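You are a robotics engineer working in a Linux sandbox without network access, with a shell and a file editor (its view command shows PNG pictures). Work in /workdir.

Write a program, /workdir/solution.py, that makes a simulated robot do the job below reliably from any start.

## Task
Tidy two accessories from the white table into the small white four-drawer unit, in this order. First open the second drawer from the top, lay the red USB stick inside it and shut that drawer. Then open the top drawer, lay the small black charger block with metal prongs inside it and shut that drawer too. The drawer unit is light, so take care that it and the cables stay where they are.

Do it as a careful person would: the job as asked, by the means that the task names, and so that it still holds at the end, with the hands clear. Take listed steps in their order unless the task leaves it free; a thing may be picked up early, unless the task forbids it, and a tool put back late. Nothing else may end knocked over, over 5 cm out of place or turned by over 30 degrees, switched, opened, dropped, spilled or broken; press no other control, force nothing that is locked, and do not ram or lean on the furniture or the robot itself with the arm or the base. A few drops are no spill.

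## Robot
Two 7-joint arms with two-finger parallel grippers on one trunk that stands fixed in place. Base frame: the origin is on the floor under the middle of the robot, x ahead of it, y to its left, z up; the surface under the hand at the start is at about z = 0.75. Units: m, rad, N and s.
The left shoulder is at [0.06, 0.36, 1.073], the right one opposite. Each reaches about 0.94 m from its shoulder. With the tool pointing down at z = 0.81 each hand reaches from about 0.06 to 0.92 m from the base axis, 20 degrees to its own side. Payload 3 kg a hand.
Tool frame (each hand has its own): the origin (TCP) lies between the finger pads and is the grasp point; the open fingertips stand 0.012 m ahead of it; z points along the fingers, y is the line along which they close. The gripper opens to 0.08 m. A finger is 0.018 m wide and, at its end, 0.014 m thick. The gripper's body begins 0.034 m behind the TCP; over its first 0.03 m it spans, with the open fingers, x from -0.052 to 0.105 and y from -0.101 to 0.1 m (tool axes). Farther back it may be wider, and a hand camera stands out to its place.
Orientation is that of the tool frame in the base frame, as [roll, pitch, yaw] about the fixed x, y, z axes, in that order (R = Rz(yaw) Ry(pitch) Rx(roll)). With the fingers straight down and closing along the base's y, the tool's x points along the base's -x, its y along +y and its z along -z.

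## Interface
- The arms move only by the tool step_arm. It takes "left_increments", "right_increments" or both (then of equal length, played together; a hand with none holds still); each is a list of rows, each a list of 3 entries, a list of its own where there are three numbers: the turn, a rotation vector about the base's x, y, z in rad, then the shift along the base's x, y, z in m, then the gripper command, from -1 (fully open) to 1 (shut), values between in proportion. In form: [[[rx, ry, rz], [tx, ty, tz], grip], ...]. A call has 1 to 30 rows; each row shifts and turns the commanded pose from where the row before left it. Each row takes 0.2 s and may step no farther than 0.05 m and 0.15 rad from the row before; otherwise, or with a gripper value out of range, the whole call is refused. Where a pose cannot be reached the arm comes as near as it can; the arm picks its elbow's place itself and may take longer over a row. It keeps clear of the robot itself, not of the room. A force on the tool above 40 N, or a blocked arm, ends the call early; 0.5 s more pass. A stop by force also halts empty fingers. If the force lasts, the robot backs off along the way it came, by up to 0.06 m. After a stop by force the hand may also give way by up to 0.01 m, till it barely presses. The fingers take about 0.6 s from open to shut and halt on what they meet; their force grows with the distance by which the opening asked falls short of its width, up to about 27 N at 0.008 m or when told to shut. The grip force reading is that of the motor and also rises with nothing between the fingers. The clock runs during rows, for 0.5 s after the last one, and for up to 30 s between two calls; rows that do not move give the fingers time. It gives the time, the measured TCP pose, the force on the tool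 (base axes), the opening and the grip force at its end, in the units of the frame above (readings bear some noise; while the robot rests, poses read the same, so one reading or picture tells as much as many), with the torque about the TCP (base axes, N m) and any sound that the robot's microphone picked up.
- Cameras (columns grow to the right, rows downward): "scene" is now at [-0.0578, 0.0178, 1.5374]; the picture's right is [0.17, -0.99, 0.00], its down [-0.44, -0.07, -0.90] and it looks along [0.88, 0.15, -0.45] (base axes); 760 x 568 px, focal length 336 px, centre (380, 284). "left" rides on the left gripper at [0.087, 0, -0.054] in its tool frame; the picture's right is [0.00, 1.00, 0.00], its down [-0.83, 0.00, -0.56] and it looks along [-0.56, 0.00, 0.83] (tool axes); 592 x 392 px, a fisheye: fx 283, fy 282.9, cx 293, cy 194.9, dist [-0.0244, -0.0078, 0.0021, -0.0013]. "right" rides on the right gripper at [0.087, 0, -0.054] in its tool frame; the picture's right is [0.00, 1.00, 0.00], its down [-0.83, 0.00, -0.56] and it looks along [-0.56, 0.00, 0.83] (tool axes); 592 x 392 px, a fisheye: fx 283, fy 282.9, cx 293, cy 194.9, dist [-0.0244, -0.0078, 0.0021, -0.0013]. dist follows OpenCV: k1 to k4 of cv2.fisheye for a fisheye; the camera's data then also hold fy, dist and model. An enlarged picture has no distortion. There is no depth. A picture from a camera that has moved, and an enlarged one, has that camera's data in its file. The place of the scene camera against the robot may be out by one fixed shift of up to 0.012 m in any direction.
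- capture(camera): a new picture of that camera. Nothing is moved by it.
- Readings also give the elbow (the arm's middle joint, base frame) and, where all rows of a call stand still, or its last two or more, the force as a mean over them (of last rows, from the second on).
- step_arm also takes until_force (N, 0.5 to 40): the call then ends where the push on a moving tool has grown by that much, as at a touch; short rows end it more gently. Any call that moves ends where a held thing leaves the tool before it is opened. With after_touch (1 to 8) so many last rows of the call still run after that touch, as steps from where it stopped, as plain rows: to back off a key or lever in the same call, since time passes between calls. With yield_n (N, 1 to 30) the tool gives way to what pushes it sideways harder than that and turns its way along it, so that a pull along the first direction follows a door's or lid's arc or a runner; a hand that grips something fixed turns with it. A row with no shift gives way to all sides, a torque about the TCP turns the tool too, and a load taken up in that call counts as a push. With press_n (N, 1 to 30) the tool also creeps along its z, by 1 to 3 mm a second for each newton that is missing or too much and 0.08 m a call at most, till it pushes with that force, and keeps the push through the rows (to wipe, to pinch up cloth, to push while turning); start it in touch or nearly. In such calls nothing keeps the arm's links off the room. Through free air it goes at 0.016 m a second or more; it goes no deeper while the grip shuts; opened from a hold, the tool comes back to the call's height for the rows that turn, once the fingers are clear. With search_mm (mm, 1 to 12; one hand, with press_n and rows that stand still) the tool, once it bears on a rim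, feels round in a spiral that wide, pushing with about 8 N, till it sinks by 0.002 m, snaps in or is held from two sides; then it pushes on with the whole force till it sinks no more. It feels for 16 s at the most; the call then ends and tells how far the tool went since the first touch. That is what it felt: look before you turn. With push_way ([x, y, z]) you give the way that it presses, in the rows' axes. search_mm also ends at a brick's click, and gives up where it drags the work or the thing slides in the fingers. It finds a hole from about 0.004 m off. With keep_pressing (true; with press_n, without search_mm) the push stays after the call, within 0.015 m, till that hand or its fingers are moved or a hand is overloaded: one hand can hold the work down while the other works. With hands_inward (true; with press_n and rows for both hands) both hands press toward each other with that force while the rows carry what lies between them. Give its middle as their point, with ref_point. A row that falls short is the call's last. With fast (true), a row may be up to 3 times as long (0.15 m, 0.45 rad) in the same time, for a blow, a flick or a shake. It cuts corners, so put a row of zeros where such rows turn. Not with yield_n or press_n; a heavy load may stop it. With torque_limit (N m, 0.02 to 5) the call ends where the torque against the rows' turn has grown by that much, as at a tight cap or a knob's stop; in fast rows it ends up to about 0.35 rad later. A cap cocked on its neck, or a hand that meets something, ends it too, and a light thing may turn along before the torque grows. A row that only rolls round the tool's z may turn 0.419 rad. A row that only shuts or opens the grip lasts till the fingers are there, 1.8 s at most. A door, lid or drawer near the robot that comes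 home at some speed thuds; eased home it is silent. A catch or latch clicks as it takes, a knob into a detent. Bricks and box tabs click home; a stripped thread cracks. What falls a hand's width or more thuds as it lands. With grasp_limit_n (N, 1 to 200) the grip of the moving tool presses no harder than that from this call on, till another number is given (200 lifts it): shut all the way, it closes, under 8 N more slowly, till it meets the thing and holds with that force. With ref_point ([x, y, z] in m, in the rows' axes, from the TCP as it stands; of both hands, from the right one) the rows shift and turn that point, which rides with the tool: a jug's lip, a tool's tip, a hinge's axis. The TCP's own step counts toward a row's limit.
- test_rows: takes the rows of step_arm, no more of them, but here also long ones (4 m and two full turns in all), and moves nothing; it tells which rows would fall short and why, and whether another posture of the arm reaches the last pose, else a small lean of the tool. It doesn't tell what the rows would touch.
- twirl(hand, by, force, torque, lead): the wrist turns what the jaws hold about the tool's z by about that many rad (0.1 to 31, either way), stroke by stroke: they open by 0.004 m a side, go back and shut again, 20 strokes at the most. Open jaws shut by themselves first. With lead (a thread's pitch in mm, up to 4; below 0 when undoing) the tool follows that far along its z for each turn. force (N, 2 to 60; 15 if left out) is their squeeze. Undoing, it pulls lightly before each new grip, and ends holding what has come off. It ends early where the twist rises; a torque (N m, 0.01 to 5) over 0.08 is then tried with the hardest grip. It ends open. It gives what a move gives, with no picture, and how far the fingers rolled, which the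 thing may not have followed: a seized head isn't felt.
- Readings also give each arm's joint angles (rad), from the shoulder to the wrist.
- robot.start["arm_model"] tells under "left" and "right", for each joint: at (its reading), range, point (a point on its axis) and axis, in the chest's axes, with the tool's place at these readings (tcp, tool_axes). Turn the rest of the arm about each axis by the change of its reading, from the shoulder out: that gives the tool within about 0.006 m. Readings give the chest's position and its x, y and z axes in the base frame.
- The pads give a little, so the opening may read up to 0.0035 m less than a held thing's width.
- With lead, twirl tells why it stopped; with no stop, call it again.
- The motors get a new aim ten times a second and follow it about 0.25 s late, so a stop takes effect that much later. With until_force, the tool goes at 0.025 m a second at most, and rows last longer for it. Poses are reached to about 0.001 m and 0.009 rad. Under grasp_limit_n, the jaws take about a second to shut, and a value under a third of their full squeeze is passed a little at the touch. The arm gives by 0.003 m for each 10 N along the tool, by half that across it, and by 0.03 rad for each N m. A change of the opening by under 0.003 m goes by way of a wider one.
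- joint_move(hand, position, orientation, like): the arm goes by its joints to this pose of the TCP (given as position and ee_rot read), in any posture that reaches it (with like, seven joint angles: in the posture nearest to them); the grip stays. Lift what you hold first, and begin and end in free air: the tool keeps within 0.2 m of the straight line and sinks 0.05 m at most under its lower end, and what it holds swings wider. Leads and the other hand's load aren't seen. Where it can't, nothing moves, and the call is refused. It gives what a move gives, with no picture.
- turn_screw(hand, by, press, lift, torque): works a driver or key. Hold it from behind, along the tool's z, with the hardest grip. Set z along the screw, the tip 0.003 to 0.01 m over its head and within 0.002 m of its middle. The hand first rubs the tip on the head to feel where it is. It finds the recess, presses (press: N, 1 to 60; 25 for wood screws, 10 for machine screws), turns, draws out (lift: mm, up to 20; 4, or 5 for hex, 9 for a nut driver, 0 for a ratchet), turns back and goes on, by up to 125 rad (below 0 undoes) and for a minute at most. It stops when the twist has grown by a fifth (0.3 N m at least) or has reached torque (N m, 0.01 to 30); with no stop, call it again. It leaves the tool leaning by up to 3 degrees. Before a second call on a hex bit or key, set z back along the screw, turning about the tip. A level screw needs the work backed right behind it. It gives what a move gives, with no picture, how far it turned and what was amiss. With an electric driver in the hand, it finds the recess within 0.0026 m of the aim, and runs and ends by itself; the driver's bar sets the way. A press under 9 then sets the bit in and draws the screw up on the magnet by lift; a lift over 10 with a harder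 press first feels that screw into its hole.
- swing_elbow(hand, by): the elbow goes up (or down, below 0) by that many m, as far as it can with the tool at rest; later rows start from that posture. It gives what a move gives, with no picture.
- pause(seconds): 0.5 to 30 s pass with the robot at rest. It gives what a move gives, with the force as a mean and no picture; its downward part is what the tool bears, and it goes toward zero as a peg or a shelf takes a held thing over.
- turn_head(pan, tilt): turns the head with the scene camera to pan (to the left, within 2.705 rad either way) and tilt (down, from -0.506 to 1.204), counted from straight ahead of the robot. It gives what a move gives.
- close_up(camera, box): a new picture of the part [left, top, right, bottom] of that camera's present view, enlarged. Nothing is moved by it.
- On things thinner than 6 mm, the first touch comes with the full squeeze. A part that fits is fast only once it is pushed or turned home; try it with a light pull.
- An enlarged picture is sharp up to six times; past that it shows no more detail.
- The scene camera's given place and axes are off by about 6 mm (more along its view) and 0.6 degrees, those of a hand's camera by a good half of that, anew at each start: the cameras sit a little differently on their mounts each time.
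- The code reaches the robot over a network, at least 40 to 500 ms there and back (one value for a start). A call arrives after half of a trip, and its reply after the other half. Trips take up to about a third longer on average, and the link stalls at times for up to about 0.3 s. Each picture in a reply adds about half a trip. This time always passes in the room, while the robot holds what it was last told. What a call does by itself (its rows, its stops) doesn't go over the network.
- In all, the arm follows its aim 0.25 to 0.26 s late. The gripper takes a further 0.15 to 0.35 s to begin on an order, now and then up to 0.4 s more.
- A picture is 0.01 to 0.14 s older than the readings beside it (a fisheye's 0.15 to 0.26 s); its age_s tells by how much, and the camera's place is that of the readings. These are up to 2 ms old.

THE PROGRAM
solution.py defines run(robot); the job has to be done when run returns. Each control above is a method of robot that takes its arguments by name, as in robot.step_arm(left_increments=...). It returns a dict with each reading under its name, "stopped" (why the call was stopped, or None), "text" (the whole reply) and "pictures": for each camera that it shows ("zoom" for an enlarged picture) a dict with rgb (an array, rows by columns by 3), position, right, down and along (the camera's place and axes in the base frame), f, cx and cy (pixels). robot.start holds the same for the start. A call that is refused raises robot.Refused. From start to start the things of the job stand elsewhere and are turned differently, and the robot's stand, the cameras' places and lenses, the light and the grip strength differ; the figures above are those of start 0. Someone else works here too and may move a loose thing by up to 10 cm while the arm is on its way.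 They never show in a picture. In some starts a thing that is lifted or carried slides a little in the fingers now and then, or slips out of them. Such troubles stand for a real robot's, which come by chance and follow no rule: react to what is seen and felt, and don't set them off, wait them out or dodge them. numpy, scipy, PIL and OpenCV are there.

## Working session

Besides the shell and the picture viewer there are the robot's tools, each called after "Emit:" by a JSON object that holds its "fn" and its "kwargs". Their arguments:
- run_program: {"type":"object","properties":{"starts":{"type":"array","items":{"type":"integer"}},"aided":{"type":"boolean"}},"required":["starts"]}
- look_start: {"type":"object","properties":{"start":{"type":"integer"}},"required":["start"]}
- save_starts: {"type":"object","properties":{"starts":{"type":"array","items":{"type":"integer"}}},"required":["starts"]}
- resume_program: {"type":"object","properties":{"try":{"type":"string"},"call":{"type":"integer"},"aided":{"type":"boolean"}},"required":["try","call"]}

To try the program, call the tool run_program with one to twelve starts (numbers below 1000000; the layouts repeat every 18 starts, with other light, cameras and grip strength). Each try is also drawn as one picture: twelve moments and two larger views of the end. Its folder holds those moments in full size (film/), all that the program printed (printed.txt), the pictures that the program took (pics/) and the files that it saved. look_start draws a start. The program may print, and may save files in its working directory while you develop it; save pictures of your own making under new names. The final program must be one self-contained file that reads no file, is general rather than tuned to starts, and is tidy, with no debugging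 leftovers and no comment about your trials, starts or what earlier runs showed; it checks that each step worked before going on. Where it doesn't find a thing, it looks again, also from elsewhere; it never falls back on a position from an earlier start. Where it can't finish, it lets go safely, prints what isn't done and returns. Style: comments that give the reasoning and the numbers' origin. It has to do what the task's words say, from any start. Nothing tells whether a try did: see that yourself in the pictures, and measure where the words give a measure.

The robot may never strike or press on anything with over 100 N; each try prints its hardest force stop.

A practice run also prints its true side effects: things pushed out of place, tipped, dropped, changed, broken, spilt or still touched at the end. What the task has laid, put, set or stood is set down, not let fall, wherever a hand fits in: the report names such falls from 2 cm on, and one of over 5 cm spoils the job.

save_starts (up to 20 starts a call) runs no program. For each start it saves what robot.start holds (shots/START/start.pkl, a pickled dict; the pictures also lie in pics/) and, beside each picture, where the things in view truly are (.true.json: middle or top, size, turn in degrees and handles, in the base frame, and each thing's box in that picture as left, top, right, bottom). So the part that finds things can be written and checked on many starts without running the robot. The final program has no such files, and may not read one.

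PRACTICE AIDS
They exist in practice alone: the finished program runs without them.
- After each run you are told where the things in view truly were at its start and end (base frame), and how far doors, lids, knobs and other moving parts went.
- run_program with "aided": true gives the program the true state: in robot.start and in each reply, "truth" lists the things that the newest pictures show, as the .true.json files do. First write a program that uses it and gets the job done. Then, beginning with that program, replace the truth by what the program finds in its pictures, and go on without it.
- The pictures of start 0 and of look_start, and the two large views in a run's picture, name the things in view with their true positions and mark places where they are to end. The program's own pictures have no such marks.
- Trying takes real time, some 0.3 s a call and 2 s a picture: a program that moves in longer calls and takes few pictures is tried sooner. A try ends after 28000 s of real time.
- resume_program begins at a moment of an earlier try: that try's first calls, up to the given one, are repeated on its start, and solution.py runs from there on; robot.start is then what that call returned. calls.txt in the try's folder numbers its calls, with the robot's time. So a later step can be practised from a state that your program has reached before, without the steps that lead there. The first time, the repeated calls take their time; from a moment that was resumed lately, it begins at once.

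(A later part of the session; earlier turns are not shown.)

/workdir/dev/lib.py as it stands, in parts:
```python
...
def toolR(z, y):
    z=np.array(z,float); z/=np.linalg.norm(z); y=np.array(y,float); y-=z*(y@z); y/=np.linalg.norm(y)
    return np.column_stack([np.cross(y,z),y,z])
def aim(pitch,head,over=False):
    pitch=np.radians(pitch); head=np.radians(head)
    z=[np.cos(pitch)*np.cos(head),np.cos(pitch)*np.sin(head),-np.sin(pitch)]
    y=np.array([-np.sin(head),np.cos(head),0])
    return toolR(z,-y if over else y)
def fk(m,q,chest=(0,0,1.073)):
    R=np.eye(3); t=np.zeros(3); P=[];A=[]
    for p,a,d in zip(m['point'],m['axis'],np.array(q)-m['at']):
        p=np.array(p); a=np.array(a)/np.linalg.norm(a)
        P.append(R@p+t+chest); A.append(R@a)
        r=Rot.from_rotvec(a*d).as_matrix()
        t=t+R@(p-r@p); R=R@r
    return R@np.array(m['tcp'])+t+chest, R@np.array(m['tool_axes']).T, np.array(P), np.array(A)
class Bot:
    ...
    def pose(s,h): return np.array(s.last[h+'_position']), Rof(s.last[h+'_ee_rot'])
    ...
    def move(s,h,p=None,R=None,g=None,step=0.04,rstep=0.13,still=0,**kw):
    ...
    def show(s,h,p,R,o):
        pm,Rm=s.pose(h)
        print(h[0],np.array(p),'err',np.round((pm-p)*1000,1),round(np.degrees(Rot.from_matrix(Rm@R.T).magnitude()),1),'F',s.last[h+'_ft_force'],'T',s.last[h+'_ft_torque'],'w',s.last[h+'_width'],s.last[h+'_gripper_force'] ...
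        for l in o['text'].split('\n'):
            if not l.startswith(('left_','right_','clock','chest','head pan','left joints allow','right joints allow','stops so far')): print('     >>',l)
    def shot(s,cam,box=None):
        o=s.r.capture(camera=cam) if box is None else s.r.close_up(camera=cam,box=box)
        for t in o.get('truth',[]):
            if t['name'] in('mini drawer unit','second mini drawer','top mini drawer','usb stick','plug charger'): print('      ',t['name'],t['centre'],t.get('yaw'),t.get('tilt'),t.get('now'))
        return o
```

```bash
cd /workdir; cut -c1-230 runs/004_start0/printed.txt | grep -v -E "usb stick|plug charger|top mini" | head -48; cat > dev/mont.py <<'EOF'
import sys
from PIL import Image, ImageDraw
def mont(files,out,cols=2,scale=1):
    ims=[Image.open(f).convert('RGB') for f in files]
    ims=[i.resize((int(i.width*scale),int(i.height*scale)),Image.LANCZOS) for i in ims]
    w=max(i.width for i in ims); h=max(i.height for i in ims)
    rows=(len(ims)+cols-1)//cols
    M=Image.new('RGB',(w*cols,h*rows))
    for j,(i,f) in enumerate(zip(ims,files)):
        ImageDraw.Draw(i).text((3,3),'/'.join(f.split('/')[-3:]).replace('/pics',''),fill=(0,255,255))
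        M.paste(i,((j%cols)*w,(j//cols)*h))
    M.save(out)
if __name__=='__main__':
    mont(sys.argv[3:],'/tmp/a.png',int(sys.argv[1]),float(sys.argv[2]))
EOF
python3 dev/mont.py 3 0.8 $(ls runs/004_start0/pics/*.png | grep -v 000_ | head -6)
```

```text
l [0.72 0.26 1.05] err [-0.8  0.1 -0.7] 0.3 F [0.1, -0.3, -0.5] T [0.06, 0.01, -0.02] w 0.0799 0.0 q [ 0.14  0.22  0.01  1.95  0.    0.62 -0.03] el 1.362 t 3.4
l [0.8  0.17 0.96] err [-0.3 -0.3  1. ] 0.4 F [-0.9, -0.5, 0.8] T [0.04, 0.02, 0.06] w 0.0799 0.0 q [-0.24  0.72  0.52  1.55  0.48  0.66 -1.46] el 1.2627 t 6.0
r [ 0.8   -0.056  0.98 ] err [-0.8  3.4  1.6] 0.2 F [-0.5, 0.5, 0.3] T [0.01, -0.01, -0.01] w 0.0799 0.1 q [ 0.35  0.68  0.08  1.46 -0.47  0.56  0.74] el 1.2677 t 8.9
r [ 0.83  -0.056  0.9  ] err [0.9 1.2 0.9] 0.3 F [-0.8, 0.8, -1.2] T [-0.03, 0.02, 0.01] w 0.0599 0.0 q [ 0.65  0.93 -0.44  1.42 -0.82  0.06  1.32] el 1.2024 t 10.6
       second mini drawer [0.982, -0.056, 0.874] None None 0.0
       mini drawer unit [1.001, -0.056, 0.864] -90.0 0 None
r [ 0.868 -0.056  0.895] err [0.1 1.  0. ] 0.2 F [0.5, -1.0, 0.6] T [0.01, 0.01, 0.01] w 0.0599 0.0 q [ 0.53  1.04 -0.3   1.22 -0.74  0.15  1.17] el 1.1684 t 13.2
       second mini drawer [0.982, -0.056, 0.874] None None 0.0
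       mini drawer unit [1.001, -0.056, 0.864] -90.0 0 None
       second mini drawer [0.982, -0.056, 0.874] None None 0.0
       mini drawer unit [1.001, -0.056, 0.864] -90.0 0 None
r [ 0.87  -0.056  0.895] err [0.2 1.  0.1] 0.2 F [0.0, 1.2, 0.2] T [-0.04, -0.03, 0.01] w 0.0599 0.1 q [ 0.52  1.04 -0.3   1.2  -0.74  0.15  1.16] el 1.1651 t 15.7
r [ 0.872 -0.056  0.895] err [ 0.6  1.  -0.8] 0.2 F [0.0, -0.1, 0.8] T [-0.03, -0.01, 0.0] w 0.0599 0.0 q [ 0.51  1.05 -0.29  1.18 -0.73  0.16  1.15] el 1.162 t 17.4
r [ 0.874 -0.056  0.895] err [ 0.4 -0.2 -0.8] 0.2 F [-0.6, 0.1, -0.5] T [-0.03, 0.02, -0.05] w 0.0599 0.3 q [ 0.51  1.06 -0.28  1.18 -0.73  0.16  1.14] el 1.1565 t 19.2
r [ 0.876 -0.056  0.895] err [ 0.5 -0.2 -0.9] 0.2 F [-0.6, 0.8, 0.2] T [0.02, -0.01, 0.02] w 0.0599 0.2 q [ 0.5   1.06 -0.27  1.16 -0.72  0.17  1.13] el 1.1546 t 20.9
r [ 0.878 -0.056  0.895] err [ 0.4 -0.4 -0.6] 0.2 F [-0.9, 0.0, -0.5] T [0.01, -0.01, 0.02] w 0.0599 0.0 q [ 0.49  1.07 -0.26  1.15 -0.72  0.18  1.12] el 1.1551 t 22.7
r [ 0.88  -0.056  0.895] err [ 0.5  0.4 -0.5] 0.2 F [0.3, 0.3, 1.3] T [-0.02, 0.02, 0.04] w 0.0599 0.1 q [ 0.49  1.08 -0.26  1.13 -0.71  0.18  1.11] el 1.1489 t 24.4
r [ 0.882 -0.056  0.895] err [ 0.8  0.6 -0.5] 0.2 F [0.1, -0.1, 0.4] T [-0.03, 0.01, -0.02] w 0.0599 0.1 q [ 0.48  1.09 -0.25  1.12 -0.71  0.19  1.1 ] el 1.1509 t 26.2
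r [ 0.884 -0.056  0.895] err [ 0.5  0.6 -0.3] 0.2 F [-0.1, 0.4, 0.6] T [0.02, 0.02, -0.02] w 0.0599 0.1 q [ 0.48  1.09 -0.24  1.11 -0.7   0.19  1.1 ] el 1.1476 t 27.9
       second mini drawer [0.994, -0.055, 0.874] None None -0.0
       mini drawer unit [1.013, -0.055, 0.864] -90.0 0 None
       second mini drawer [0.994, -0.055, 0.874] None None -0.0
       mini drawer unit [1.013, -0.055, 0.864] -90.0 0 None
r [ 0.884 -0.056  0.895] err [ 1.   0.1 -0.1] 0.2 F [1.4, -0.3, 0.0] T [-0.01, 0.0, 0.01] w 0.0001 21.6 q [ 0.48  1.09 -0.25  1.1  -0.7   0.2   1.1 ] el 1.1447 t 31.2
       second mini drawer [1.008, -0.055, 0.874] None None -0.0
       mini drawer unit [1.027, -0.055, 0.864] -89.0 0 None
r [ 0.882 -0.056  0.895] err [0.2 0.3 0. ] 0.2 F [-0.4, 0.3, 0.2] T [0.0, 0.0, 0.0] w 0.0001 21.5 q [ 0.49  1.08 -0.26  1.12 -0.71  0.19  1.11] el 1.152 t 33.1
r [ 0.88  -0.056  0.895] err [0.  0.4 0.3] 0.2 F [-0.4, 0.2, 0.7] T [-0.04, -0.01, -0.01] w 0.0001 21.3 q [ 0.49  1.08 -0.26  1.14 -0.71  0.18  1.12] el 1.155 t 34.7
r [ 0.878 -0.056  0.895] err [0.2 0.5 0.2] 0.2 F [-0.3, 0.5, -0.1] T [0.01, 0.02, 0.01] w 0.0001 21.3 q [ 0.5   1.07 -0.27  1.15 -0.72  0.18  1.13] el 1.1569 t 36.2
r [ 0.874  -0.0559  0.895 ] err [ 0.8 -0.1 -0.7] 0.2 F [0.3, -0.3, 0.6] T [0.0, -0.02, 0.0] w 0.0001 20.8 q [ 0.51  1.06 -0.28  1.18 -0.72  0.17  1.15] el 1.161 t 37.8
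r [ 0.864  -0.0559  0.895 ] err [ 1.1 -0.1 -0.4] 0.2 F [-0.8, 0.4, 0.0] T [-0.03, 0.0, 0.01] w 0.0001 20.8 q [ 0.54  1.03 -0.32  1.24 -0.74  0.14  1.19] el 1.1682 t 39.6
r [ 0.834  -0.0556  0.895 ] err [ 0.  -0.4 -1. ] 0.2 F [-0.3, 1.0, 0.7] T [0.0, 0.04, 0.01] w 0.0001 21.6 q [ 0.65  0.96 -0.44  1.4  -0.79  0.06  1.31] el 1.1943 t 41.7
r [ 0.804  -0.0554  0.895 ] err [ 1.7  0.3 -0.9] 0.2 F [1.5, 0.7, 0.1] T [0.0, -0.02, 0.01] w 0.0001 20.6 q [ 0.77  0.91 -0.56  1.53 -0.83 -0.    1.42] el 1.2114 t 43.9
r [ 0.774  -0.0552  0.895 ] err [ 1.   0.  -0.3] 0.2 F [-0.6, 0.4, -0.1] T [-0.02, 0.01, -0.02] w 0.0001 21.2 q [ 0.92  0.89 -0.7   1.66 -0.85 -0.07  1.52] el 1.2249 t 46.0
r [ 0.744 -0.055  0.895] err [0.7 0.4 0.2] 0.2 F [-0.1, 0.0, 0.3] T [0.01, -0.01, -0.01] w 0.0001 21.6 q [ 1.06  0.88 -0.84  1.78 -0.86 -0.13  1.59] el 1.2322 t 48.2
       second mini drawer [1.008, -0.055, 0.874] None None -0.0
       second mini drawer [1.008, -0.055, 0.874] None None -0.0
r [ 0.744 -0.055  0.895] err [0.7 0.4 0.2] 0.2 F [-0.1, -0.6, -0.9] T [0.01, 0.01, 0.02] w 0.0598 0.0 q [ 1.06  0.88 -0.84  1.78 -0.86 -0.13  1.59] el 1.2322 t 51.5
r [ 0.69  -0.056  0.93 ] err [ 1.5 -0.2 -2.5] 0.2 F [1.4, -0.8, -0.5] T [0.0, 0.04, 0.07] w 0.0598 0.0 q [ 1.29  0.79 -1.02  1.99 -0.87 -0.18  1.62] el 1.2635 t 52.6
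r [ 0.6  -0.25  1.1 ] err [ 3.5 -0.5 -1.8] 0.3 F [-0.1, -0.7, -0.8] T [0.01, 0.04, 0.02] w 0.0598 0.0 q [ 0.54 -0.09 -0.32  2.15 -0.09  0.91  0.26] el 1.3939 t 55.6
       second mini drawer [1.008, -0.055, 0.874] None None -0.0
       mini drawer unit [1.027, -0.055, 0.864] -89.0 0 None
l [0.83 0.04 1.05] err [ 0.6  0.5 -0.5] 0.0 F [0.2, -0.3, 0.1] T [0.02, 0.01, 0.02] w 0.0799 0.0 q [ 0.26  0.93  0.2   0.8   0.06  1.15 -0.71] el 1.1993 t 57.9
       second mini drawer [1.008, -0.055, 0.874] None None -0.0
       mini drawer unit [1.027, -0.055, 0.864] -89.0 0 None
       second mini drawer [1.008, -0.055, 0.874] None None -0.0
       mini drawer unit [1.027, -0.055, 0.864] -89.0 0 None
```

View /tmp/a.png

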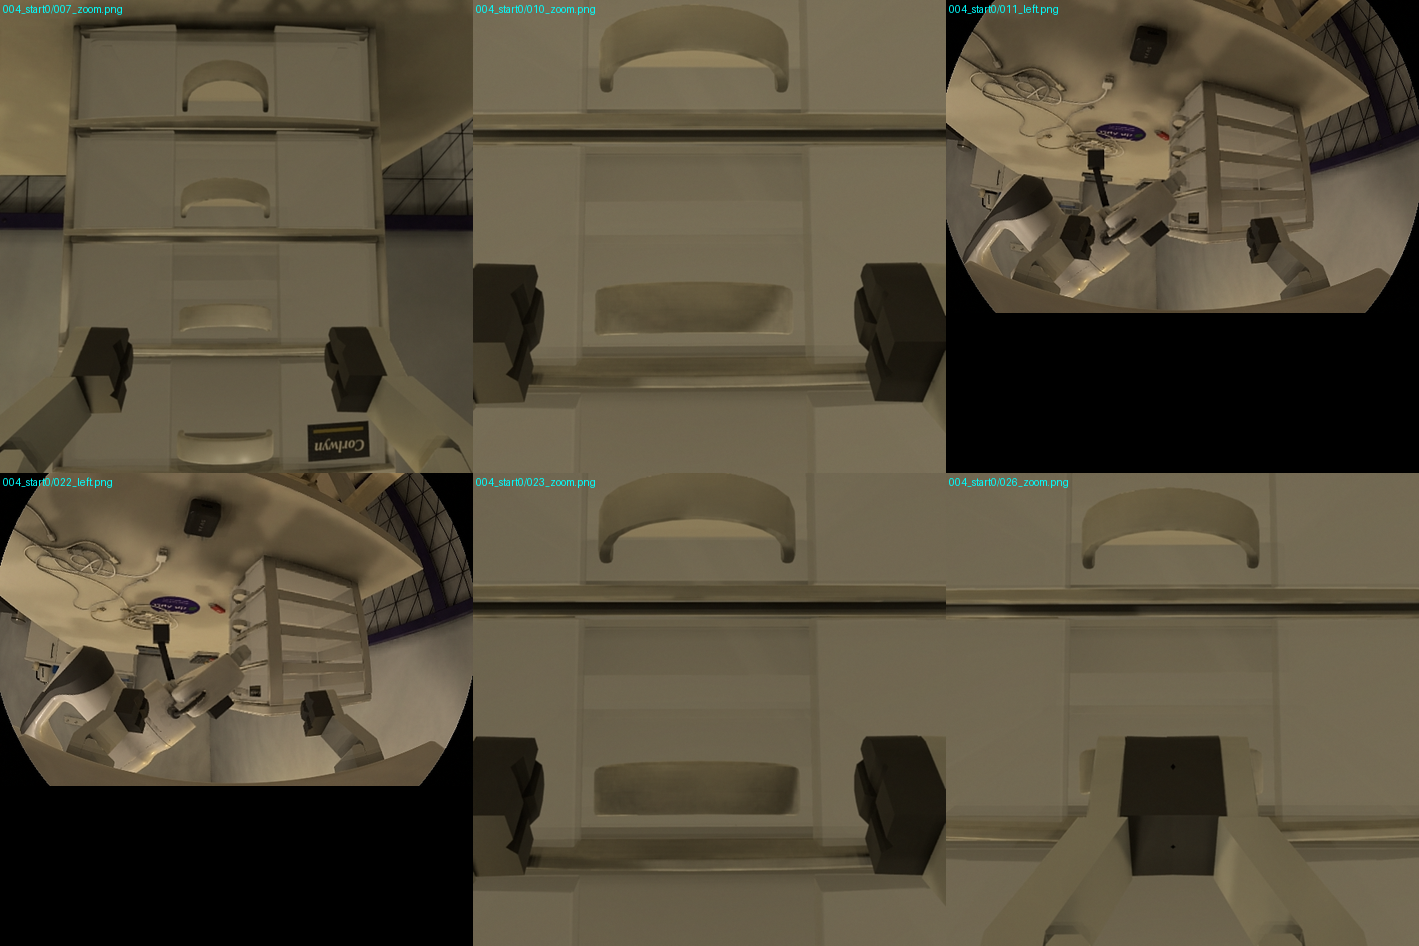

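```bash
cd /workdir; python3 -c "
from PIL import Image
a=Image.open('runs/004_start0/pics/011_left.png').crop((150,150,370,330)).resize((880,720),Image.LANCZOS)
b=Image.open('runs/004_start0/pics/022_left.png').crop((150,150,370,330)).resize((880,720),Image.LANCZOS)
m=Image.new('RGB',(1760,720)); m.paste(a,(0,0)); m.paste(b,(880,0)); m.point(lambda v:min(255,v*1.4)).save('/tmp/a.png')
"
```

```text
(no output)
```

View /tmp/a.png

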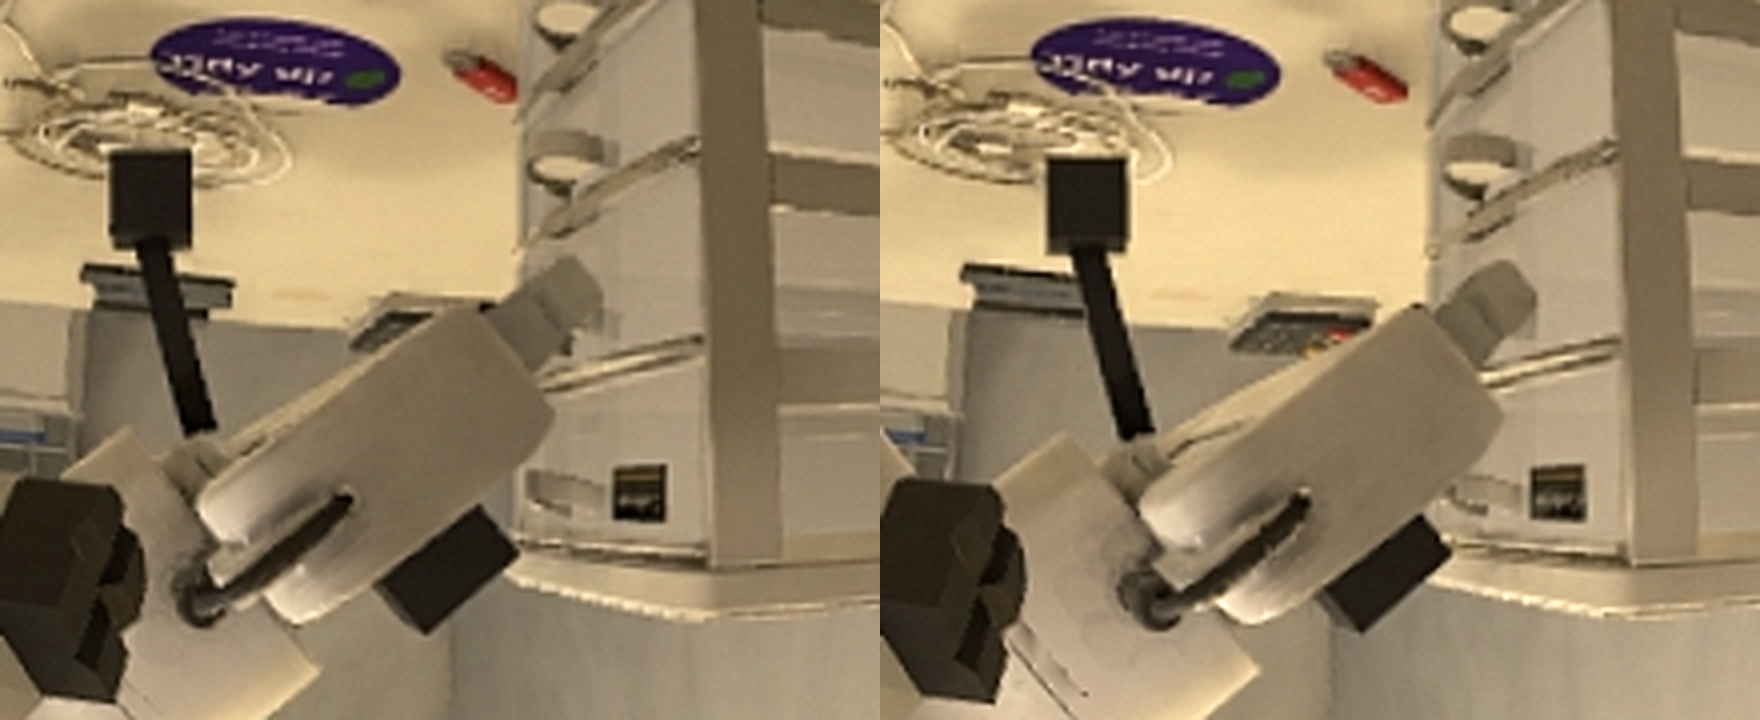

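```bash
cd /workdir; cat > dev/ik.py <<'EOF'
import sys; sys.path.insert(0,'/workdir/dev')
from lib import *
S=pickle.load(open('/workdir/shots/0/start.pkl','rb'))
M=S['arm_model']
def ik(m,p,R,q0,fix7=None,it=200):
    q=np.array(q0,float); lo,hi=np.array(m['range']).T
    if fix7 is not None: q[6]=fix7
    for i in range(it):
        t,Rt,P,A=fk(m,q)
        e=np.r_[p-t,0.3*Rot.from_matrix(R@Rt.T).as_rotvec()]
        if np.linalg.norm(e)<2e-4: return q
        J=np.vstack([np.cross(A,t-P).T,0.3*A.T])
        if fix7 is not None: J[:,6]=0
        dq=J.T@np.linalg.solve(J@J.T+1e-4*np.eye(6),e)
        dq*=min(1,0.3/np.abs(dq).max())
        q=np.clip(q+dq,lo+0.02,hi-0.02)
    return None
def desc(m,q):
    t,R,P,A=fk(m,q)
    W=P[5]; a6=A[5]
    low=W[2]-0.13*abs(a6[2])-0.055*np.sqrt(1-a6[2]**2)
    return f"q {np.round(q,2)} elbow {np.round(P[3],2)} wrist {np.round(W,3)} a6 {np.round(a6,2)} low {low:.3f}"
if __name__=='__main__':
    print(desc(M['right'],[1.435,1.73,-1.227,1.749,0.876,-0.485,-3.269]))
    print(desc(M['right'],[1.342, 1.738, -1.234, 1.613, 0.956, -0.466, -3.529]))
    print(desc(M['right'],[1.431, 1.71, -1.21, 1.744, 0.899, -0.492, -2.327]))
    rng=np.random.default_rng(0)
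    for p in ([0.872,-0.056,0.892],[0.73,-0.056,0.892]):
      for sy in (1,-1):
        R=toolR([np.cos(0.1),0,-np.sin(0.1)],[0,0,sy]); print(p,'x axis',R[:,0])
        for q7 in np.arange(-3.6,2.05,0.3):
            seen=[]
            for k in range(8):
                q=ik(M['right'],np.array(p),R,[rng.uniform(-.5,.5),0.8,rng.uniform(-1,1),1.4,rng.uniform(-2.5,2.5),rng.uniform(-.3,1),0],q7,60)
                if q is not None and q[1]>0 and not any(np.abs(q-s).max()<0.1 for s in seen):
                    seen.append(q); print('  ',desc(M['right'],q))
EOF
python3 dev/ik.py
```

```text
q [ 1.44  1.73 -1.23  1.75  0.88 -0.48 -3.27] elbow [ 0.18 -0.07  1.  ] wrist [ 0.544 -0.124  0.863] a6 [ 0.    0.65 -0.76] low 0.728
q [ 1.34  1.74 -1.23  1.61  0.96 -0.47 -3.53] elbow [ 0.21 -0.08  0.99] wrist [ 0.571 -0.119  0.856] a6 [ 0.01  0.73 -0.68] low 0.727
q [ 1.43  1.71 -1.21  1.74  0.9  -0.49 -2.33] elbow [ 0.18 -0.06  1.  ] wrist [ 0.543 -0.12   0.861] a6 [ 0.    0.68 -0.73] low 0.728
[0.872, -0.056, 0.892] x axis [-0.  1.  0.]
   q [-0.02  1.15  0.64  1.25 -2.76  0.85 -2.4 ] elbow [ 0.38 -0.32  1.14] wrist [ 0.672 -0.121  0.972] a6 [-0.07 -0.68 -0.73] low 0.839
   q [ 0.38  1.04  0.04  1.2  -2.48  0.69 -2.1 ] elbow [ 0.35 -0.24  1.16] wrist [ 0.674 -0.1    0.988] a6 [-0.05 -0.86 -0.5 ] low 0.875
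   q [ 0.79  1.18 -0.65  1.13 -2.18  0.43 -1.8 ] elbow [ 0.32 -0.17  1.13] wrist [ 0.675 -0.076  0.998] a6 [-0.02 -0.97 -0.23] low 0.915
[0.872, -0.056, 0.892] x axis [ 0. -1. -0.]
   q [ 0.17  1.07  0.34  1.23 -2.62  0.78  0.9 ] elbow [ 0.36 -0.28  1.16] wrist [ 0.673 -0.111  0.981] a6 [-0.06 -0.78 -0.62] low 0.858
   q [ 0.61  1.08 -0.33  1.17 -2.33  0.56  1.2 ] elbow [ 0.33 -0.2   1.15] wrist [ 0.674 -0.088  0.994] a6 [-0.04 -0.93 -0.36] low 0.896
   q [ 0.95  1.36 -1.03  1.07 -1.97  0.25  1.5 ] elbow [ 0.3  -0.14  1.1 ] wrist [ 0.675 -0.062  1.   ] a6 [-0.01 -1.   -0.07] low 0.936
[0.73, -0.056, 0.892] x axis [-0.  1.  0.]
   q [ 1.51  1.7  -1.22  1.88  0.62 -0.46 -3.6 ] elbow [ 0.16 -0.06  1.  ] wrist [ 0.52  -0.135  0.874] a6 [-0.09  0.44 -0.89] low 0.733
   q [-0.32  1.    0.92  1.93 -2.84  1.26 -2.4 ] elbow [ 0.36 -0.39  1.2 ] wrist [ 0.53  -0.121  0.972] a6 [-0.07 -0.68 -0.73] low 0.839
   q [ 0.12  0.73  0.44  1.9  -2.62  1.1  -2.1 ] elbow [ 0.32 -0.29  1.26] wrist [ 0.532 -0.1    0.988] a6 [-0.05 -0.86 -0.5 ] low 0.875
   q [ 0.8   0.71 -0.3   1.85 -2.42  0.87 -1.8 ] elbow [ 0.26 -0.19  1.26] wrist [ 0.533 -0.076  0.998] a6 [-0.02 -0.97 -0.23] low 0.915
   q [ 1.28  0.97 -0.87  1.79 -2.28  0.6  -1.5 ] elbow [ 0.2  -0.1   1.21] wrist [ 0.533 -0.05   1.   ] a6 [ 0.01 -1.    0.07] low 0.936
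   q [ 1.48  1.29 -1.18  1.72 -2.22  0.34 -1.2 ] elbow [ 0.17 -0.06  1.13] wrist [ 0.532 -0.024  0.994] a6 [ 0.04 -0.93  0.36] low 0.896
   q [ 1.54  1.54 -1.35  1.65 -2.27  0.16 -0.9 ] elbow [ 0.15 -0.05  1.06] wrist [ 0.531 -0.001  0.981] a6 [ 0.06 -0.78  0.62] low 0.858
   q [ 1.56  1.7  -1.44  1.58 -2.42  0.05 -0.6 ] elbow [ 0.15 -0.05  1.02] wrist [0.529 0.017 0.962] a6 [ 0.08 -0.56  0.82] low 0.824
[0.73, -0.056, 0.892] x axis [ 0. -1. -0.]
   q [ 1.48  1.66 -1.17  1.85  0.7  -0.49 -0.6 ] elbow [ 0.16 -0.06  1.01] wrist [ 0.519 -0.129  0.863] a6 [-0.08  0.56 -0.82] low 0.725
   q [-0.12  0.84  0.7   1.92 -2.72  1.19  0.9 ] elbow [ 0.34 -0.34  1.24] wrist [ 0.531 -0.111  0.981] a6 [-0.06 -0.78 -0.62] low 0.858
   q [ 0.47  0.68  0.06  1.87 -2.51  0.99  1.2 ] elbow [ 0.29 -0.24  1.27] wrist [ 0.532 -0.088  0.994] a6 [-0.04 -0.93 -0.36] low 0.896
   q [ 1.09  0.82 -0.64  1.82 -2.34  0.73  1.5 ] elbow [ 0.23 -0.14  1.24] wrist [ 0.533 -0.062  1.   ] a6 [-0.01 -1.   -0.07] low 0.936
   q [ 1.41  1.14 -1.06  1.75 -2.23  0.45  1.8 ] elbow [ 0.18 -0.07  1.17] wrist [ 0.533 -0.036  0.998] a6 [ 0.02 -0.97  0.23] low 0.915
```

```bash
cd /workdir; cat >> dev/lib.py <<'EOF'
    def jmove(s,h,p,R,like=None):
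        kw={} if like is None else {'like':list(like)}
        o=s.r.joint_move(hand=h,position=list(map(float,p)),orientation=Rot.from_matrix(R).as_euler('xyz').tolist(),**kw)
        s.last.update(o); s.cmd[h]=(np.array(p,float),R); s.show(h,np.array(p),R,o); return o
EOF
cat dev/lib.py > solution.py; cat >> solution.py <<'EOF'
def run(robot):
    b=Bot(robot)
    robot.turn_head(pan=-0.08,tilt=0.62)
    b.move('left',[0.72,0.26,1.05],aim(70,-10))
    b.move('left',[0.84,0.19,0.95],aim(45,-80))
    R=toolR([np.cos(0.05),0,-np.sin(0.05)],[0,0,-1])
    b.jmove('right',[0.74,-0.08,0.98],R,[0.47,0.68,0.06,1.87,-2.51,0.99,1.2])
    b.move('right',[0.82,-0.056,0.892],R,g=0.3,still=3)
    b.shot('right',[146,50,446,350])
    b.shot('scene')
    b.move('right',[0.868,-0.056,0.892],R,step=0.01,still=3)
    b.shot('right',[196,150,396,350])
    b.shot('left',[196,100,396,300])
    b.move('right',g=1,still=2,grasp_limit_n=12)
    b.shot('right',[196,150,396,350])
    b.shot('left',[196,100,396,300])
    x0=b.cmd['right'][0][0]
    for d in [0.004,0.02,0.08,0.14]:
        b.move('right',[x0-d,-0.056+0.007*d,0.892],R,step=0.01,still=3)
    b.shot('left')
    b.shot('right')
    b.move('right',g=0.3,still=4)
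    b.move('right',[0.69,-0.056,0.90])
    b.move('right',[0.66,-0.2,1.0])
    b.shot('scene',[290,220,416,340])
    b.move('left',[0.80,0.1,1.07],aim(60,-60))
    b.move('left',[0.82,-0.02,1.03],aim(60,-40))
    b.shot('left')
    b.shot('left',[146,20,446,320])
EOF
```

```text
(no output)
```

Emit:
{"fn": "run_program", "kwargs": {"starts": [0], "aided": true}}

```text
start 0: the program ran to its end; ended at 40 s after 27 calls; force stops 0; side effects: none; picture: runs/005_start0/film.png
truly, at the start (base frame, m): second mini drawer middle [0.982, -0.056, 0.874], slid to 0.0 (shut 0.0, open 0.15); usb stick middle [0.901, -0.208, 0.754], turned 137.0 degrees; top mini drawer middle [0.982, -0.056, 0.927], slid to 0.0 (shut 0.0, open 0.15); plug charger middle [0.8, 0.07, 0.762], turned -90.0 degrees; thin white cable usb-c plug middle [0.577, 0.008, 0.753], turned 4.0 degrees; grey cable middle [0.589, -0.171, 0.753]; grey cable usb-a plug middle [0.616, -0.029, 0.754], turned -88.0 degrees; beige cable usb-a plug middle [0.603, -0.312, 0.754], turned 132.0 degrees; thin white cable middle [0.61, -0.043, 0.752]; ivory cable middle [0.652, -0.202, 0.752]; beige cable usb-c plug middle [0.677, -0.297, 0.753], turned -104.0 degrees; ivory cable usb-c plug middle [0.681, -0.051, 0.753], turned 27.0 degrees; thick white cable usb-c plug middle [0.697, -0.27, 0.753], turned -42.0 degrees
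truly, at the end (base frame, m): second mini drawer middle [0.842, -0.055, 0.874], slid to 0.1371 (shut 0.0, open 0.15); usb stick middle [0.901, -0.208, 0.754], turned 137.0 degrees; drawer top [0.838, -0.055, 0.865], turned -90.0 degrees; top mini drawer middle [0.98, -0.056, 0.927], slid to 0.0 (shut 0.0, open 0.15); plug charger middle [0.8, 0.07, 0.762], turned -90.0 degrees; mini drawer unit middle [0.998, -0.056, 0.864], turned -90.0 degrees; ivory cable middle [0.652, -0.202, 0.752]; grey cable middle [0.589, -0.171, 0.753]; thick white cable usb-c plug middle [0.697, -0.27, 0.753], turned -42.0 degrees; third mini drawer middle [0.98, -0.056, 0.822], slid to 0.0 (shut 0.0, open 0.15); grey cable usb-c plug middle [0.727, -0.121, 0.753], turned 131.0 degrees; beige cable usb-c plug middle [0.677, -0.297, 0.753], turned -104.0 degrees; beige cable usb-a plug middle [0.603, -0.312, 0.754], turned 132.0 degrees; ivory cable usb-a plug middle [0.739, -0.302, 0.754], turned -106.0 degrees; thin white cable usb-a plug middle [0.761, -0.025, 0.754], turned 177.0 degrees; ivory cable usb-c plug middle [0.681, -0.051, 0.753], turned 27.0 degrees
truly, parts that move: second mini drawer slides from 0 (shut) to 150 (open) mm: 0 at the start, 0 to 137.2 on the way, 137.1 at the end; top mini drawer slides from 0 (shut) to 150 (open) mm: 0 at the start, 0 to 0 on the way, 0 at the end; third mini drawer slides from 0 (shut) to 150 (open) mm: 0 at the start, 0 to 0 on the way, 0 at the end; bottom mini drawer slides from 0 (shut) to 150 (open) mm: 0 at the start, 0 to 0.1 on the way, 0.1 at the end
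3 q [ 0.5   0.81 -0.02  1.66 -2.52  0.92  1.22] el 1.2334 t 26.0
r [ 0.728 -0.055  0.892] err [-0.2  1.4 -0.5] 0.2 F [-0.5, 0.1, 0.0] T [0.07, -0.06, 0.02] w 0.0091 16.4 q [ 0.55  0.69 -0.01  1.88 -2.5   1.04  1.25] el 1.2651 t 28.8
       second mini drawer [0.842, -0.055, 0.874] None None 0.1371
       usb stick [0.901, -0.208, 0.754] 137.0 0 None
       top mini drawer [0.98, -0.056, 0.927] None None 0.0
       plug charger [0.8, 0.07, 0.762] -90.0 0 None
       mini drawer unit [0.998, -0.056, 0.864] -91.0 0 None
       second mini drawer [0.842, -0.055, 0.874] None None 0.1371
       usb stick [0.901, -0.208, 0.754] 137.0 0 None
       top mini drawer [0.98, -0.056, 0.927] None None 0.0
       plug charger [0.8, 0.07, 0.762] -90.0 0 None
       mini drawer unit [0.998, -0.056, 0.864] -91.0 0 None
r [ 0.728 -0.055  0.892] err [-0.1  1.4 -0.5] 0.2 F [0.4, 0.9, -0.4] T [-0.01, -0.01, -0.03] w 0.0282 0.0 q [ 0.55  0.69 -0.01  1.88 -2.5   1.04  1.25] el 1.2651 t 31.7
r [ 0.69  -0.056  0.9  ] err [ 1.8  1.4 -0.6] 0.2 F [0.8, -0.6, -0.6] T [-0.01, -0.07, 0.02] w 0.0282 0.1 q [ 0.57  0.61  0.    2.01 -2.48  1.09  1.26] el 1.285 t 32.6
r [ 0.66 -0.2   1.  ] err [-0.4  4.   1.4] 0.2 F [0.1, 0.7, 0.3] T [-0.02, 0.0, 0.04] w 0.0282 0.0 q [ 0.45  0.18 -0.1   2.36 -2.71  0.96  1.35] el 1.3706 t 35.1
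       second mini drawer [0.842, -0.055, 0.874] None None 0.1371
       usb stick [0.901, -0.208, 0.754] 137.0 0 None
       top mini drawer [0.98, -0.056, 0.927] None None 0.0
       plug charger [0.8, 0.07, 0.762] -90.0 0 None
       mini drawer unit [0.998, -0.056, 0.864] -90.0 0 None
l [0.8  0.1  1.07] err [0.7 1.2 2.2] 0.4 F [0.3, -0.5, 0.5] T [0.03, -0.01, 0.01] w 0.0799 0.0 q [ 0.04  0.59  0.32  1.39  0.25  0.81 -0.91] el 1.2892 t 37.2
l [ 0.82 -0.02  1.03] err [2.5 1.8 0.4] 0.2 F [1.7, 0.2, 0.1] T [-0.02, 0.0, -0.01] w 0.0799 0.0 q [ 0.37  0.82  0.12  1.12  0.07  0.7  -0.31] el 1.2297 t 38.8
       second mini drawer [0.842, -0.055, 0.874] None None 0.1371
       usb stick [0.901, -0.208, 0.754] 137.0 0 None
       top mini drawer [0.98, -0.056, 0.927] None None 0.0
       plug charger [0.8, 0.07, 0.762] -90.0 0 None
       mini drawer unit [0.998, -0.056, 0.864] -90.0 0 None
       second mini drawer [0.842, -0.055, 0.874] None None 0.1371
       usb stick [0.901, -0.208, 0.754] 137.0 0 None
       top mini drawer [0.98, -0.056, 0.927] None None 0.0
       plug charger [0.8, 0.07, 0.762] -90.0 0 None
       mini drawer unit [0.998, -0.056, 0.864] -90.0 0 None
```

```bash
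cd /workdir; cut -c1-230 runs/005_start0/printed.txt | grep -v -E "usb stick|plug charger|top mini|second mini" | head -17; ls runs/005_start0/pics/*.png; python3 dev/mont.py 3 0.9 $(ls runs/005_start0/pics/*.png | grep -v 000_ | sed -n '1p;3,6p;9,11p')
```

```text
l [0.72 0.26 1.05] err [-0.7  0.6 -0.5] 0.3 F [-0.2, -0.3, -0.1] T [0.06, 0.01, -0.01] w 0.0799 0.0 q [ 0.14  0.22  0.01  1.95  0.02  0.62 -0.04] el 1.362 t 3.3
l [0.84 0.19 0.95] err [-1.2  0.   0.3] 0.3 F [-0.6, -0.4, 0.3] T [0.01, 0.04, 0.04] w 0.0799 0.0 q [-0.26  0.93  0.53  1.23  0.44  0.91 -1.61] el 1.2047 t 6.2
r [ 0.74 -0.08  0.98] err [-0.2 -0.4  0. ] 0.0 F [-0.3, 0.5, -0.2] T [0.01, -0.01, -0.02] w 0.0799 0.1 q [ 0.51  0.5  -0.04  1.93 -2.52  0.9   1.2 ] el 1.3117 t 10.6
r [ 0.82  -0.056  0.892] err [ 0.2 -0.7  0.7] 0.0 F [-0.9, 0.6, -1.3] T [-0.02, 0.01, 0.02] w 0.0279 0.0 q [ 0.47  0.89 -0.02  1.5  -2.52  0.86  1.18] el 1.2104 t 12.7
       mini drawer unit [1.001, -0.056, 0.864] -90.0 0 None
       mini drawer unit [1.001, -0.056, 0.864] -90.0 0 None
r [ 0.868 -0.056  0.892] err [-0.4  0.5  1.2] 0.0 F [0.2, -0.1, -0.1] T [0.05, -0.01, -0.01] w 0.0279 0.0 q [ 0.43  1.03 -0.02  1.24 -2.5   0.74  1.11] el 1.1659 t 15.8
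       mini drawer unit [1.001, -0.056, 0.864] -90.0 0 None
       mini drawer unit [1.001, -0.056, 0.864] -90.0 0 None
r [ 0.868 -0.056  0.892] err [-0.1  0.5 -0.1] 0.2 F [0.8, 0.6, 0.5] T [0.04, -0.01, -0.03] w 0.0092 16.3 q [ 0.42  1.03 -0.02  1.24 -2.5   0.74  1.11] el 1.1636 t 19.2
       mini drawer unit [1.002, -0.056, 0.865] -90.0 0 None
       mini drawer unit [1.002, -0.056, 0.865] -90.0 0 None
r [ 0.864 -0.056  0.892] err [ 0.3  0.6 -0.3] 0.1 F [0.6, -0.7, -0.7] T [0.07, -0.07, -0.01] w 0.0092 16.5 q [ 0.43  1.02 -0.02  1.26 -2.51  0.75  1.12] el 1.1696 t 21.5
r [ 0.848  -0.0559  0.892 ] err [-0.1 -0.   0.8] 0.2 F [-0.5, 0.1, -0.7] T [0.03, -0.11, -0.02] w 0.0092 16.4 q [ 0.44  0.96 -0.02  1.36 -2.52  0.79  1.15] el 1.1854 t 23.3
r [ 0.788  -0.0554  0.892 ] err [-1.1 -0.5  1. ] 0.2 F [-0.9, 0.5, 0.5] T [0.07, -0.07, 0.0] w 0.0091 16.3 q [ 0.5   0.81 -0.02  1.66 -2.52  0.92  1.22] el 1.2334 t 26.0
r [ 0.728 -0.055  0.892] err [-0.2  1.4 -0.5] 0.2 F [-0.5, 0.1, 0.0] T [0.07, -0.06, 0.02] w 0.0091 16.4 q [ 0.55  0.69 -0.01  1.88 -2.5   1.04  1.25] el 1.2651 t 28.8
       mini drawer unit [0.998, -0.056, 0.864] -91.0 0 None
runs/005_start0/pics/000_left.png
runs/005_start0/pics/000_right.png
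runs/005_start0/pics/000_scene.png
runs/005_start0/pics/008_zoom.png
runs/005_start0/pics/009_scene.png
runs/005_start0/pics/011_zoom.png
runs/005_start0/pics/012_zoom.png
runs/005_start0/pics/015_zoom.png
runs/005_start0/pics/016_zoom.png
runs/005_start0/pics/022_left.png
runs/005_start0/pics/023_right.png
runs/005_start0/pics/028_zoom.png
runs/005_start0/pics/032_left.png
runs/005_start0/pics/033_zoom.png
```

View /tmp/a.png

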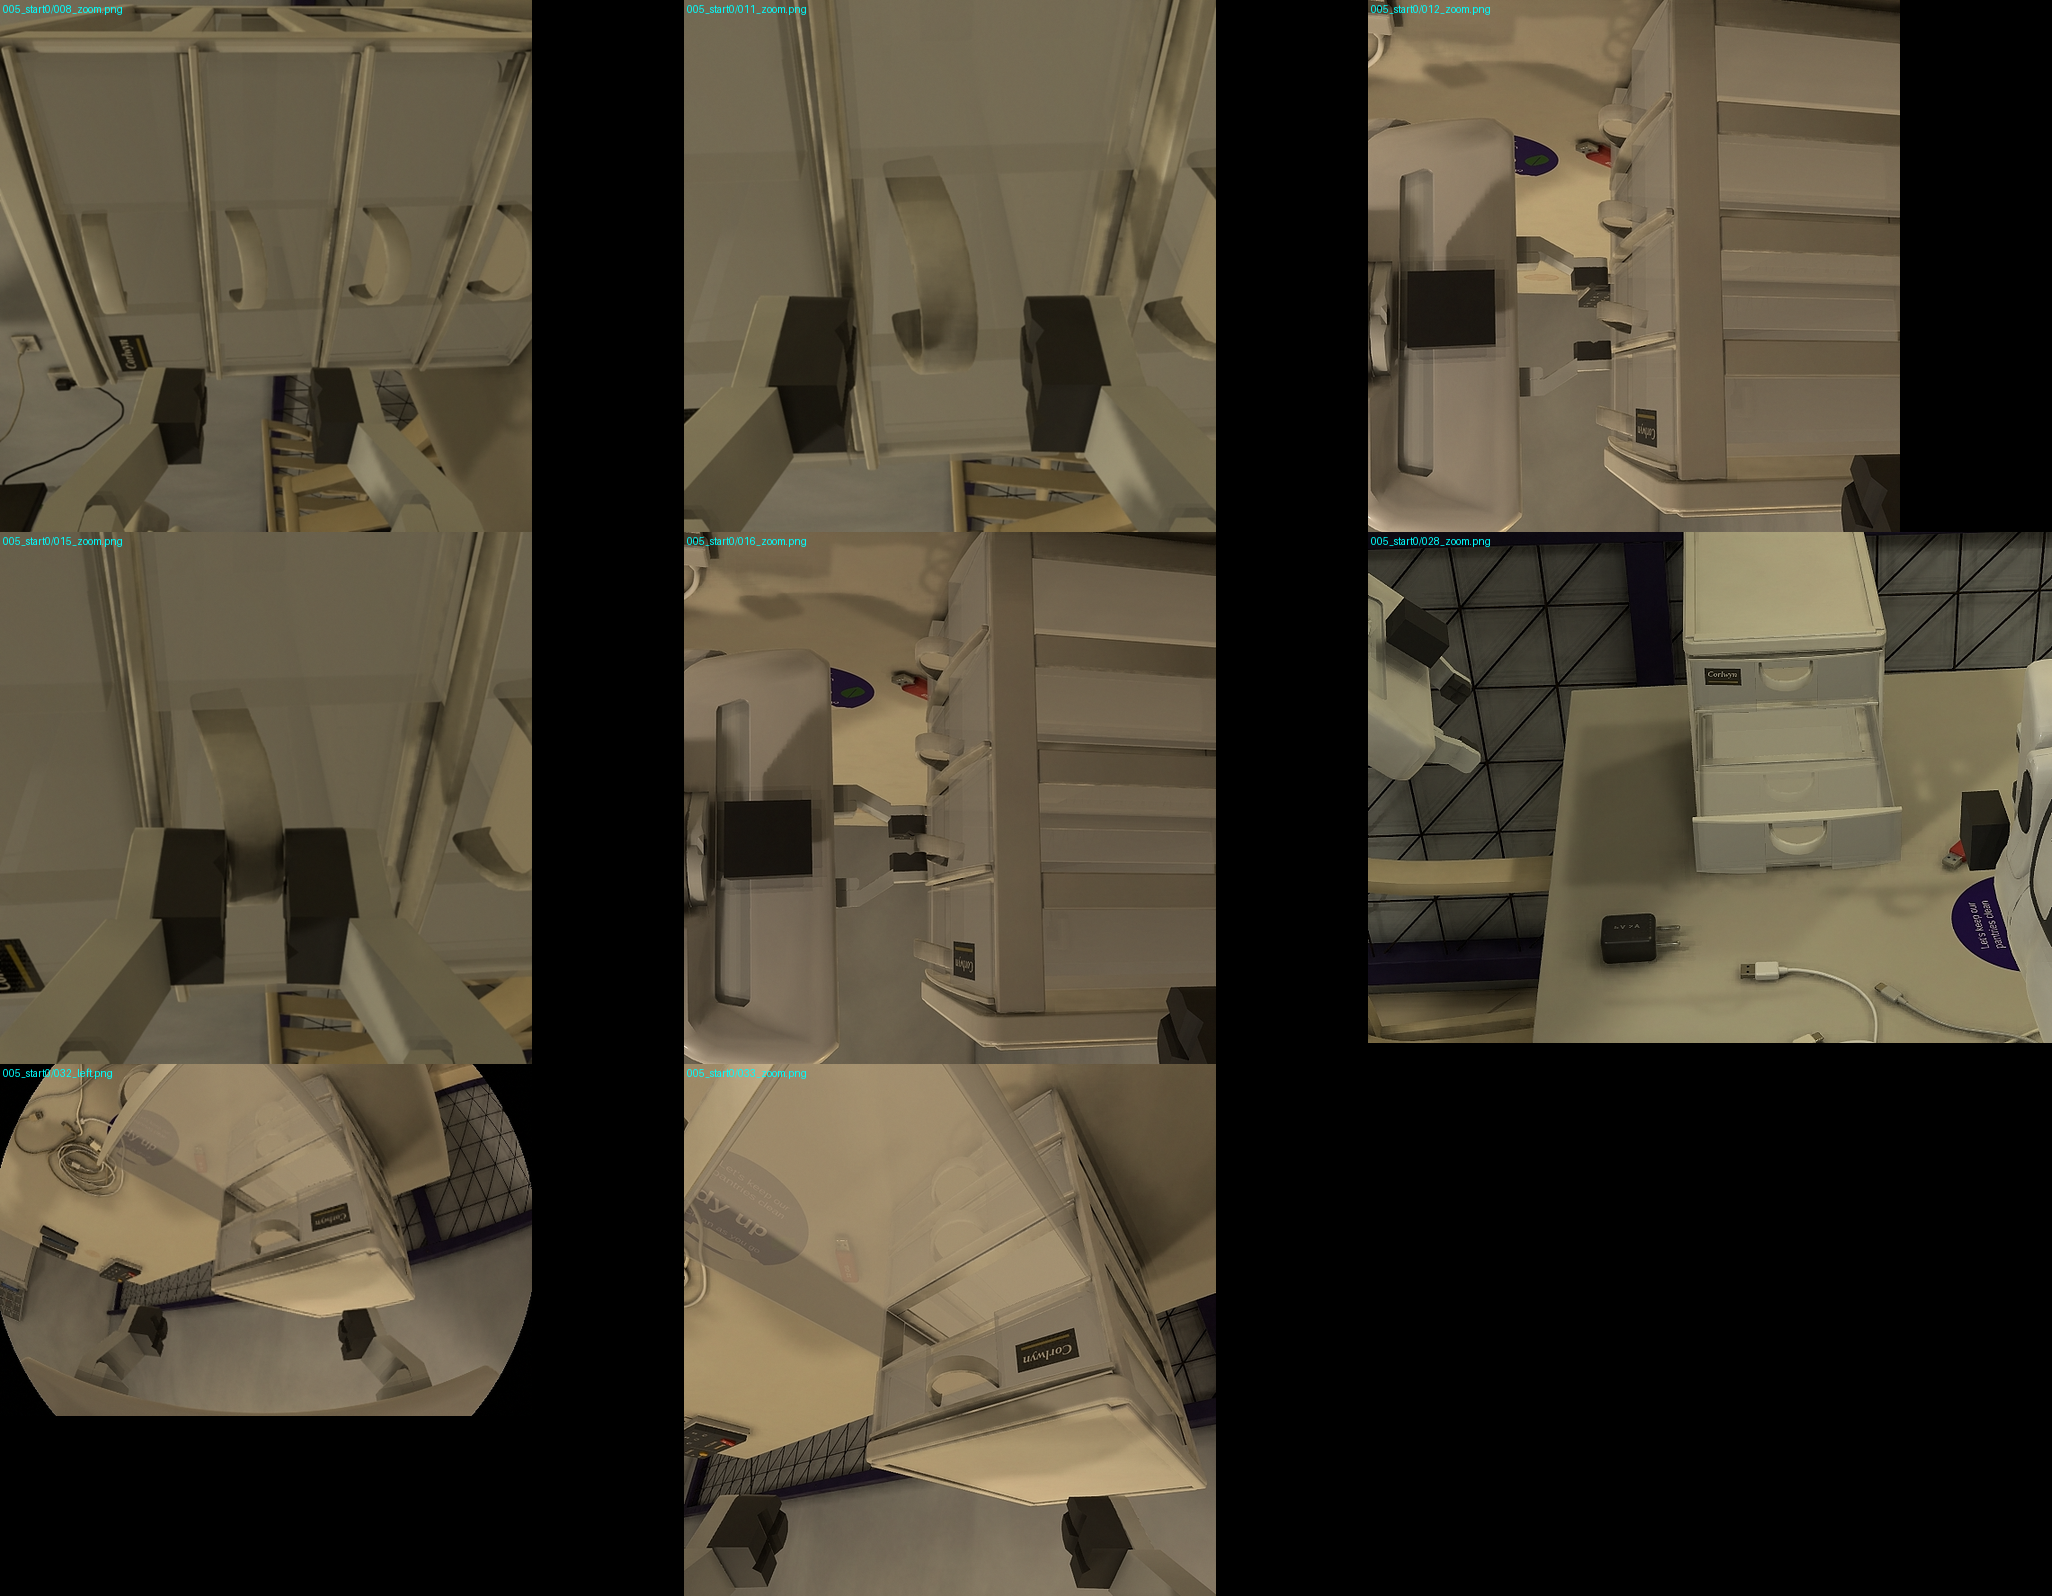

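```bash
cd /workdir; cat dev/lib.py > solution.py; cat >> solution.py <<'EOF'
S=np.array([0.06,-0.36,1.073])
def wristdist(p,R):
    z=R[:,2]; d=p-0.207*z-S; a=d@z; return np.hypot(a,np.linalg.norm(d-a*z)-0.088)
def run(robot):
    b=Bot(robot)
    robot.turn_head(pan=-0.2,tilt=0.62)
    b.move('right',[0.6,-0.25,1.05],aim(90,90))
    b.move('right',[0.7,-0.27,1.0],aim(70,0,True))
    R=aim(42,6,True)
    b.move('right',[0.90,-0.27,0.85],R,still=2)
    b.shot('right')
    for x in (0.93,0.94,0.945,0.95,0.955,0.96):
        p=np.array([x,-0.265,0.79])
        print(robot.test_rows(right_increments=b.rows('right',p,R))['text'])
        b.move('right',p,R,still=3); print('   want wd',wristdist(p,R),'got',wristdist(*b.pose('right')))
    b.move('right',[0.92,-0.27,0.80],R,still=2)
    R=aim(40,-24,True)
    tip=np.array([-0.009,-0.046,0.012])
    print('tip dir',R@tip)
    p=np.array([0.958,-0.259,0.775])-R@tip
    b.move('right',p+[-0.03,0,0.01],R,still=2)
    b.move('right',p,R,still=3); print('   want wd',wristdist(p,R),'got',wristdist(*b.pose('right')))
    b.shot('right',[146,50,446,350])
    p2=p-[0,0,0.02]; print(wristdist(p2,R))
    b.move('right',p2,R,step=0.002,until_force=2.5)
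    b.move('right',still=4)
    print('tip at',b.pose('right')[0]+b.pose('right')[1]@tip)
    b.shot('right',[146,50,446,350])
    for k in range(4):
        b.move('right',b.cmd['right'][0]+[-0.02,-0.004,0],R,step=0.005,still=3)
        b.shot('right',[146,50,446,350])
    b.move('right',b.cmd['right'][0]+[0,0,0.04],R,step=0.02,still=3)
    b.shot('right',[146,50,446,350])
EOF
```

```text
(no output)
```

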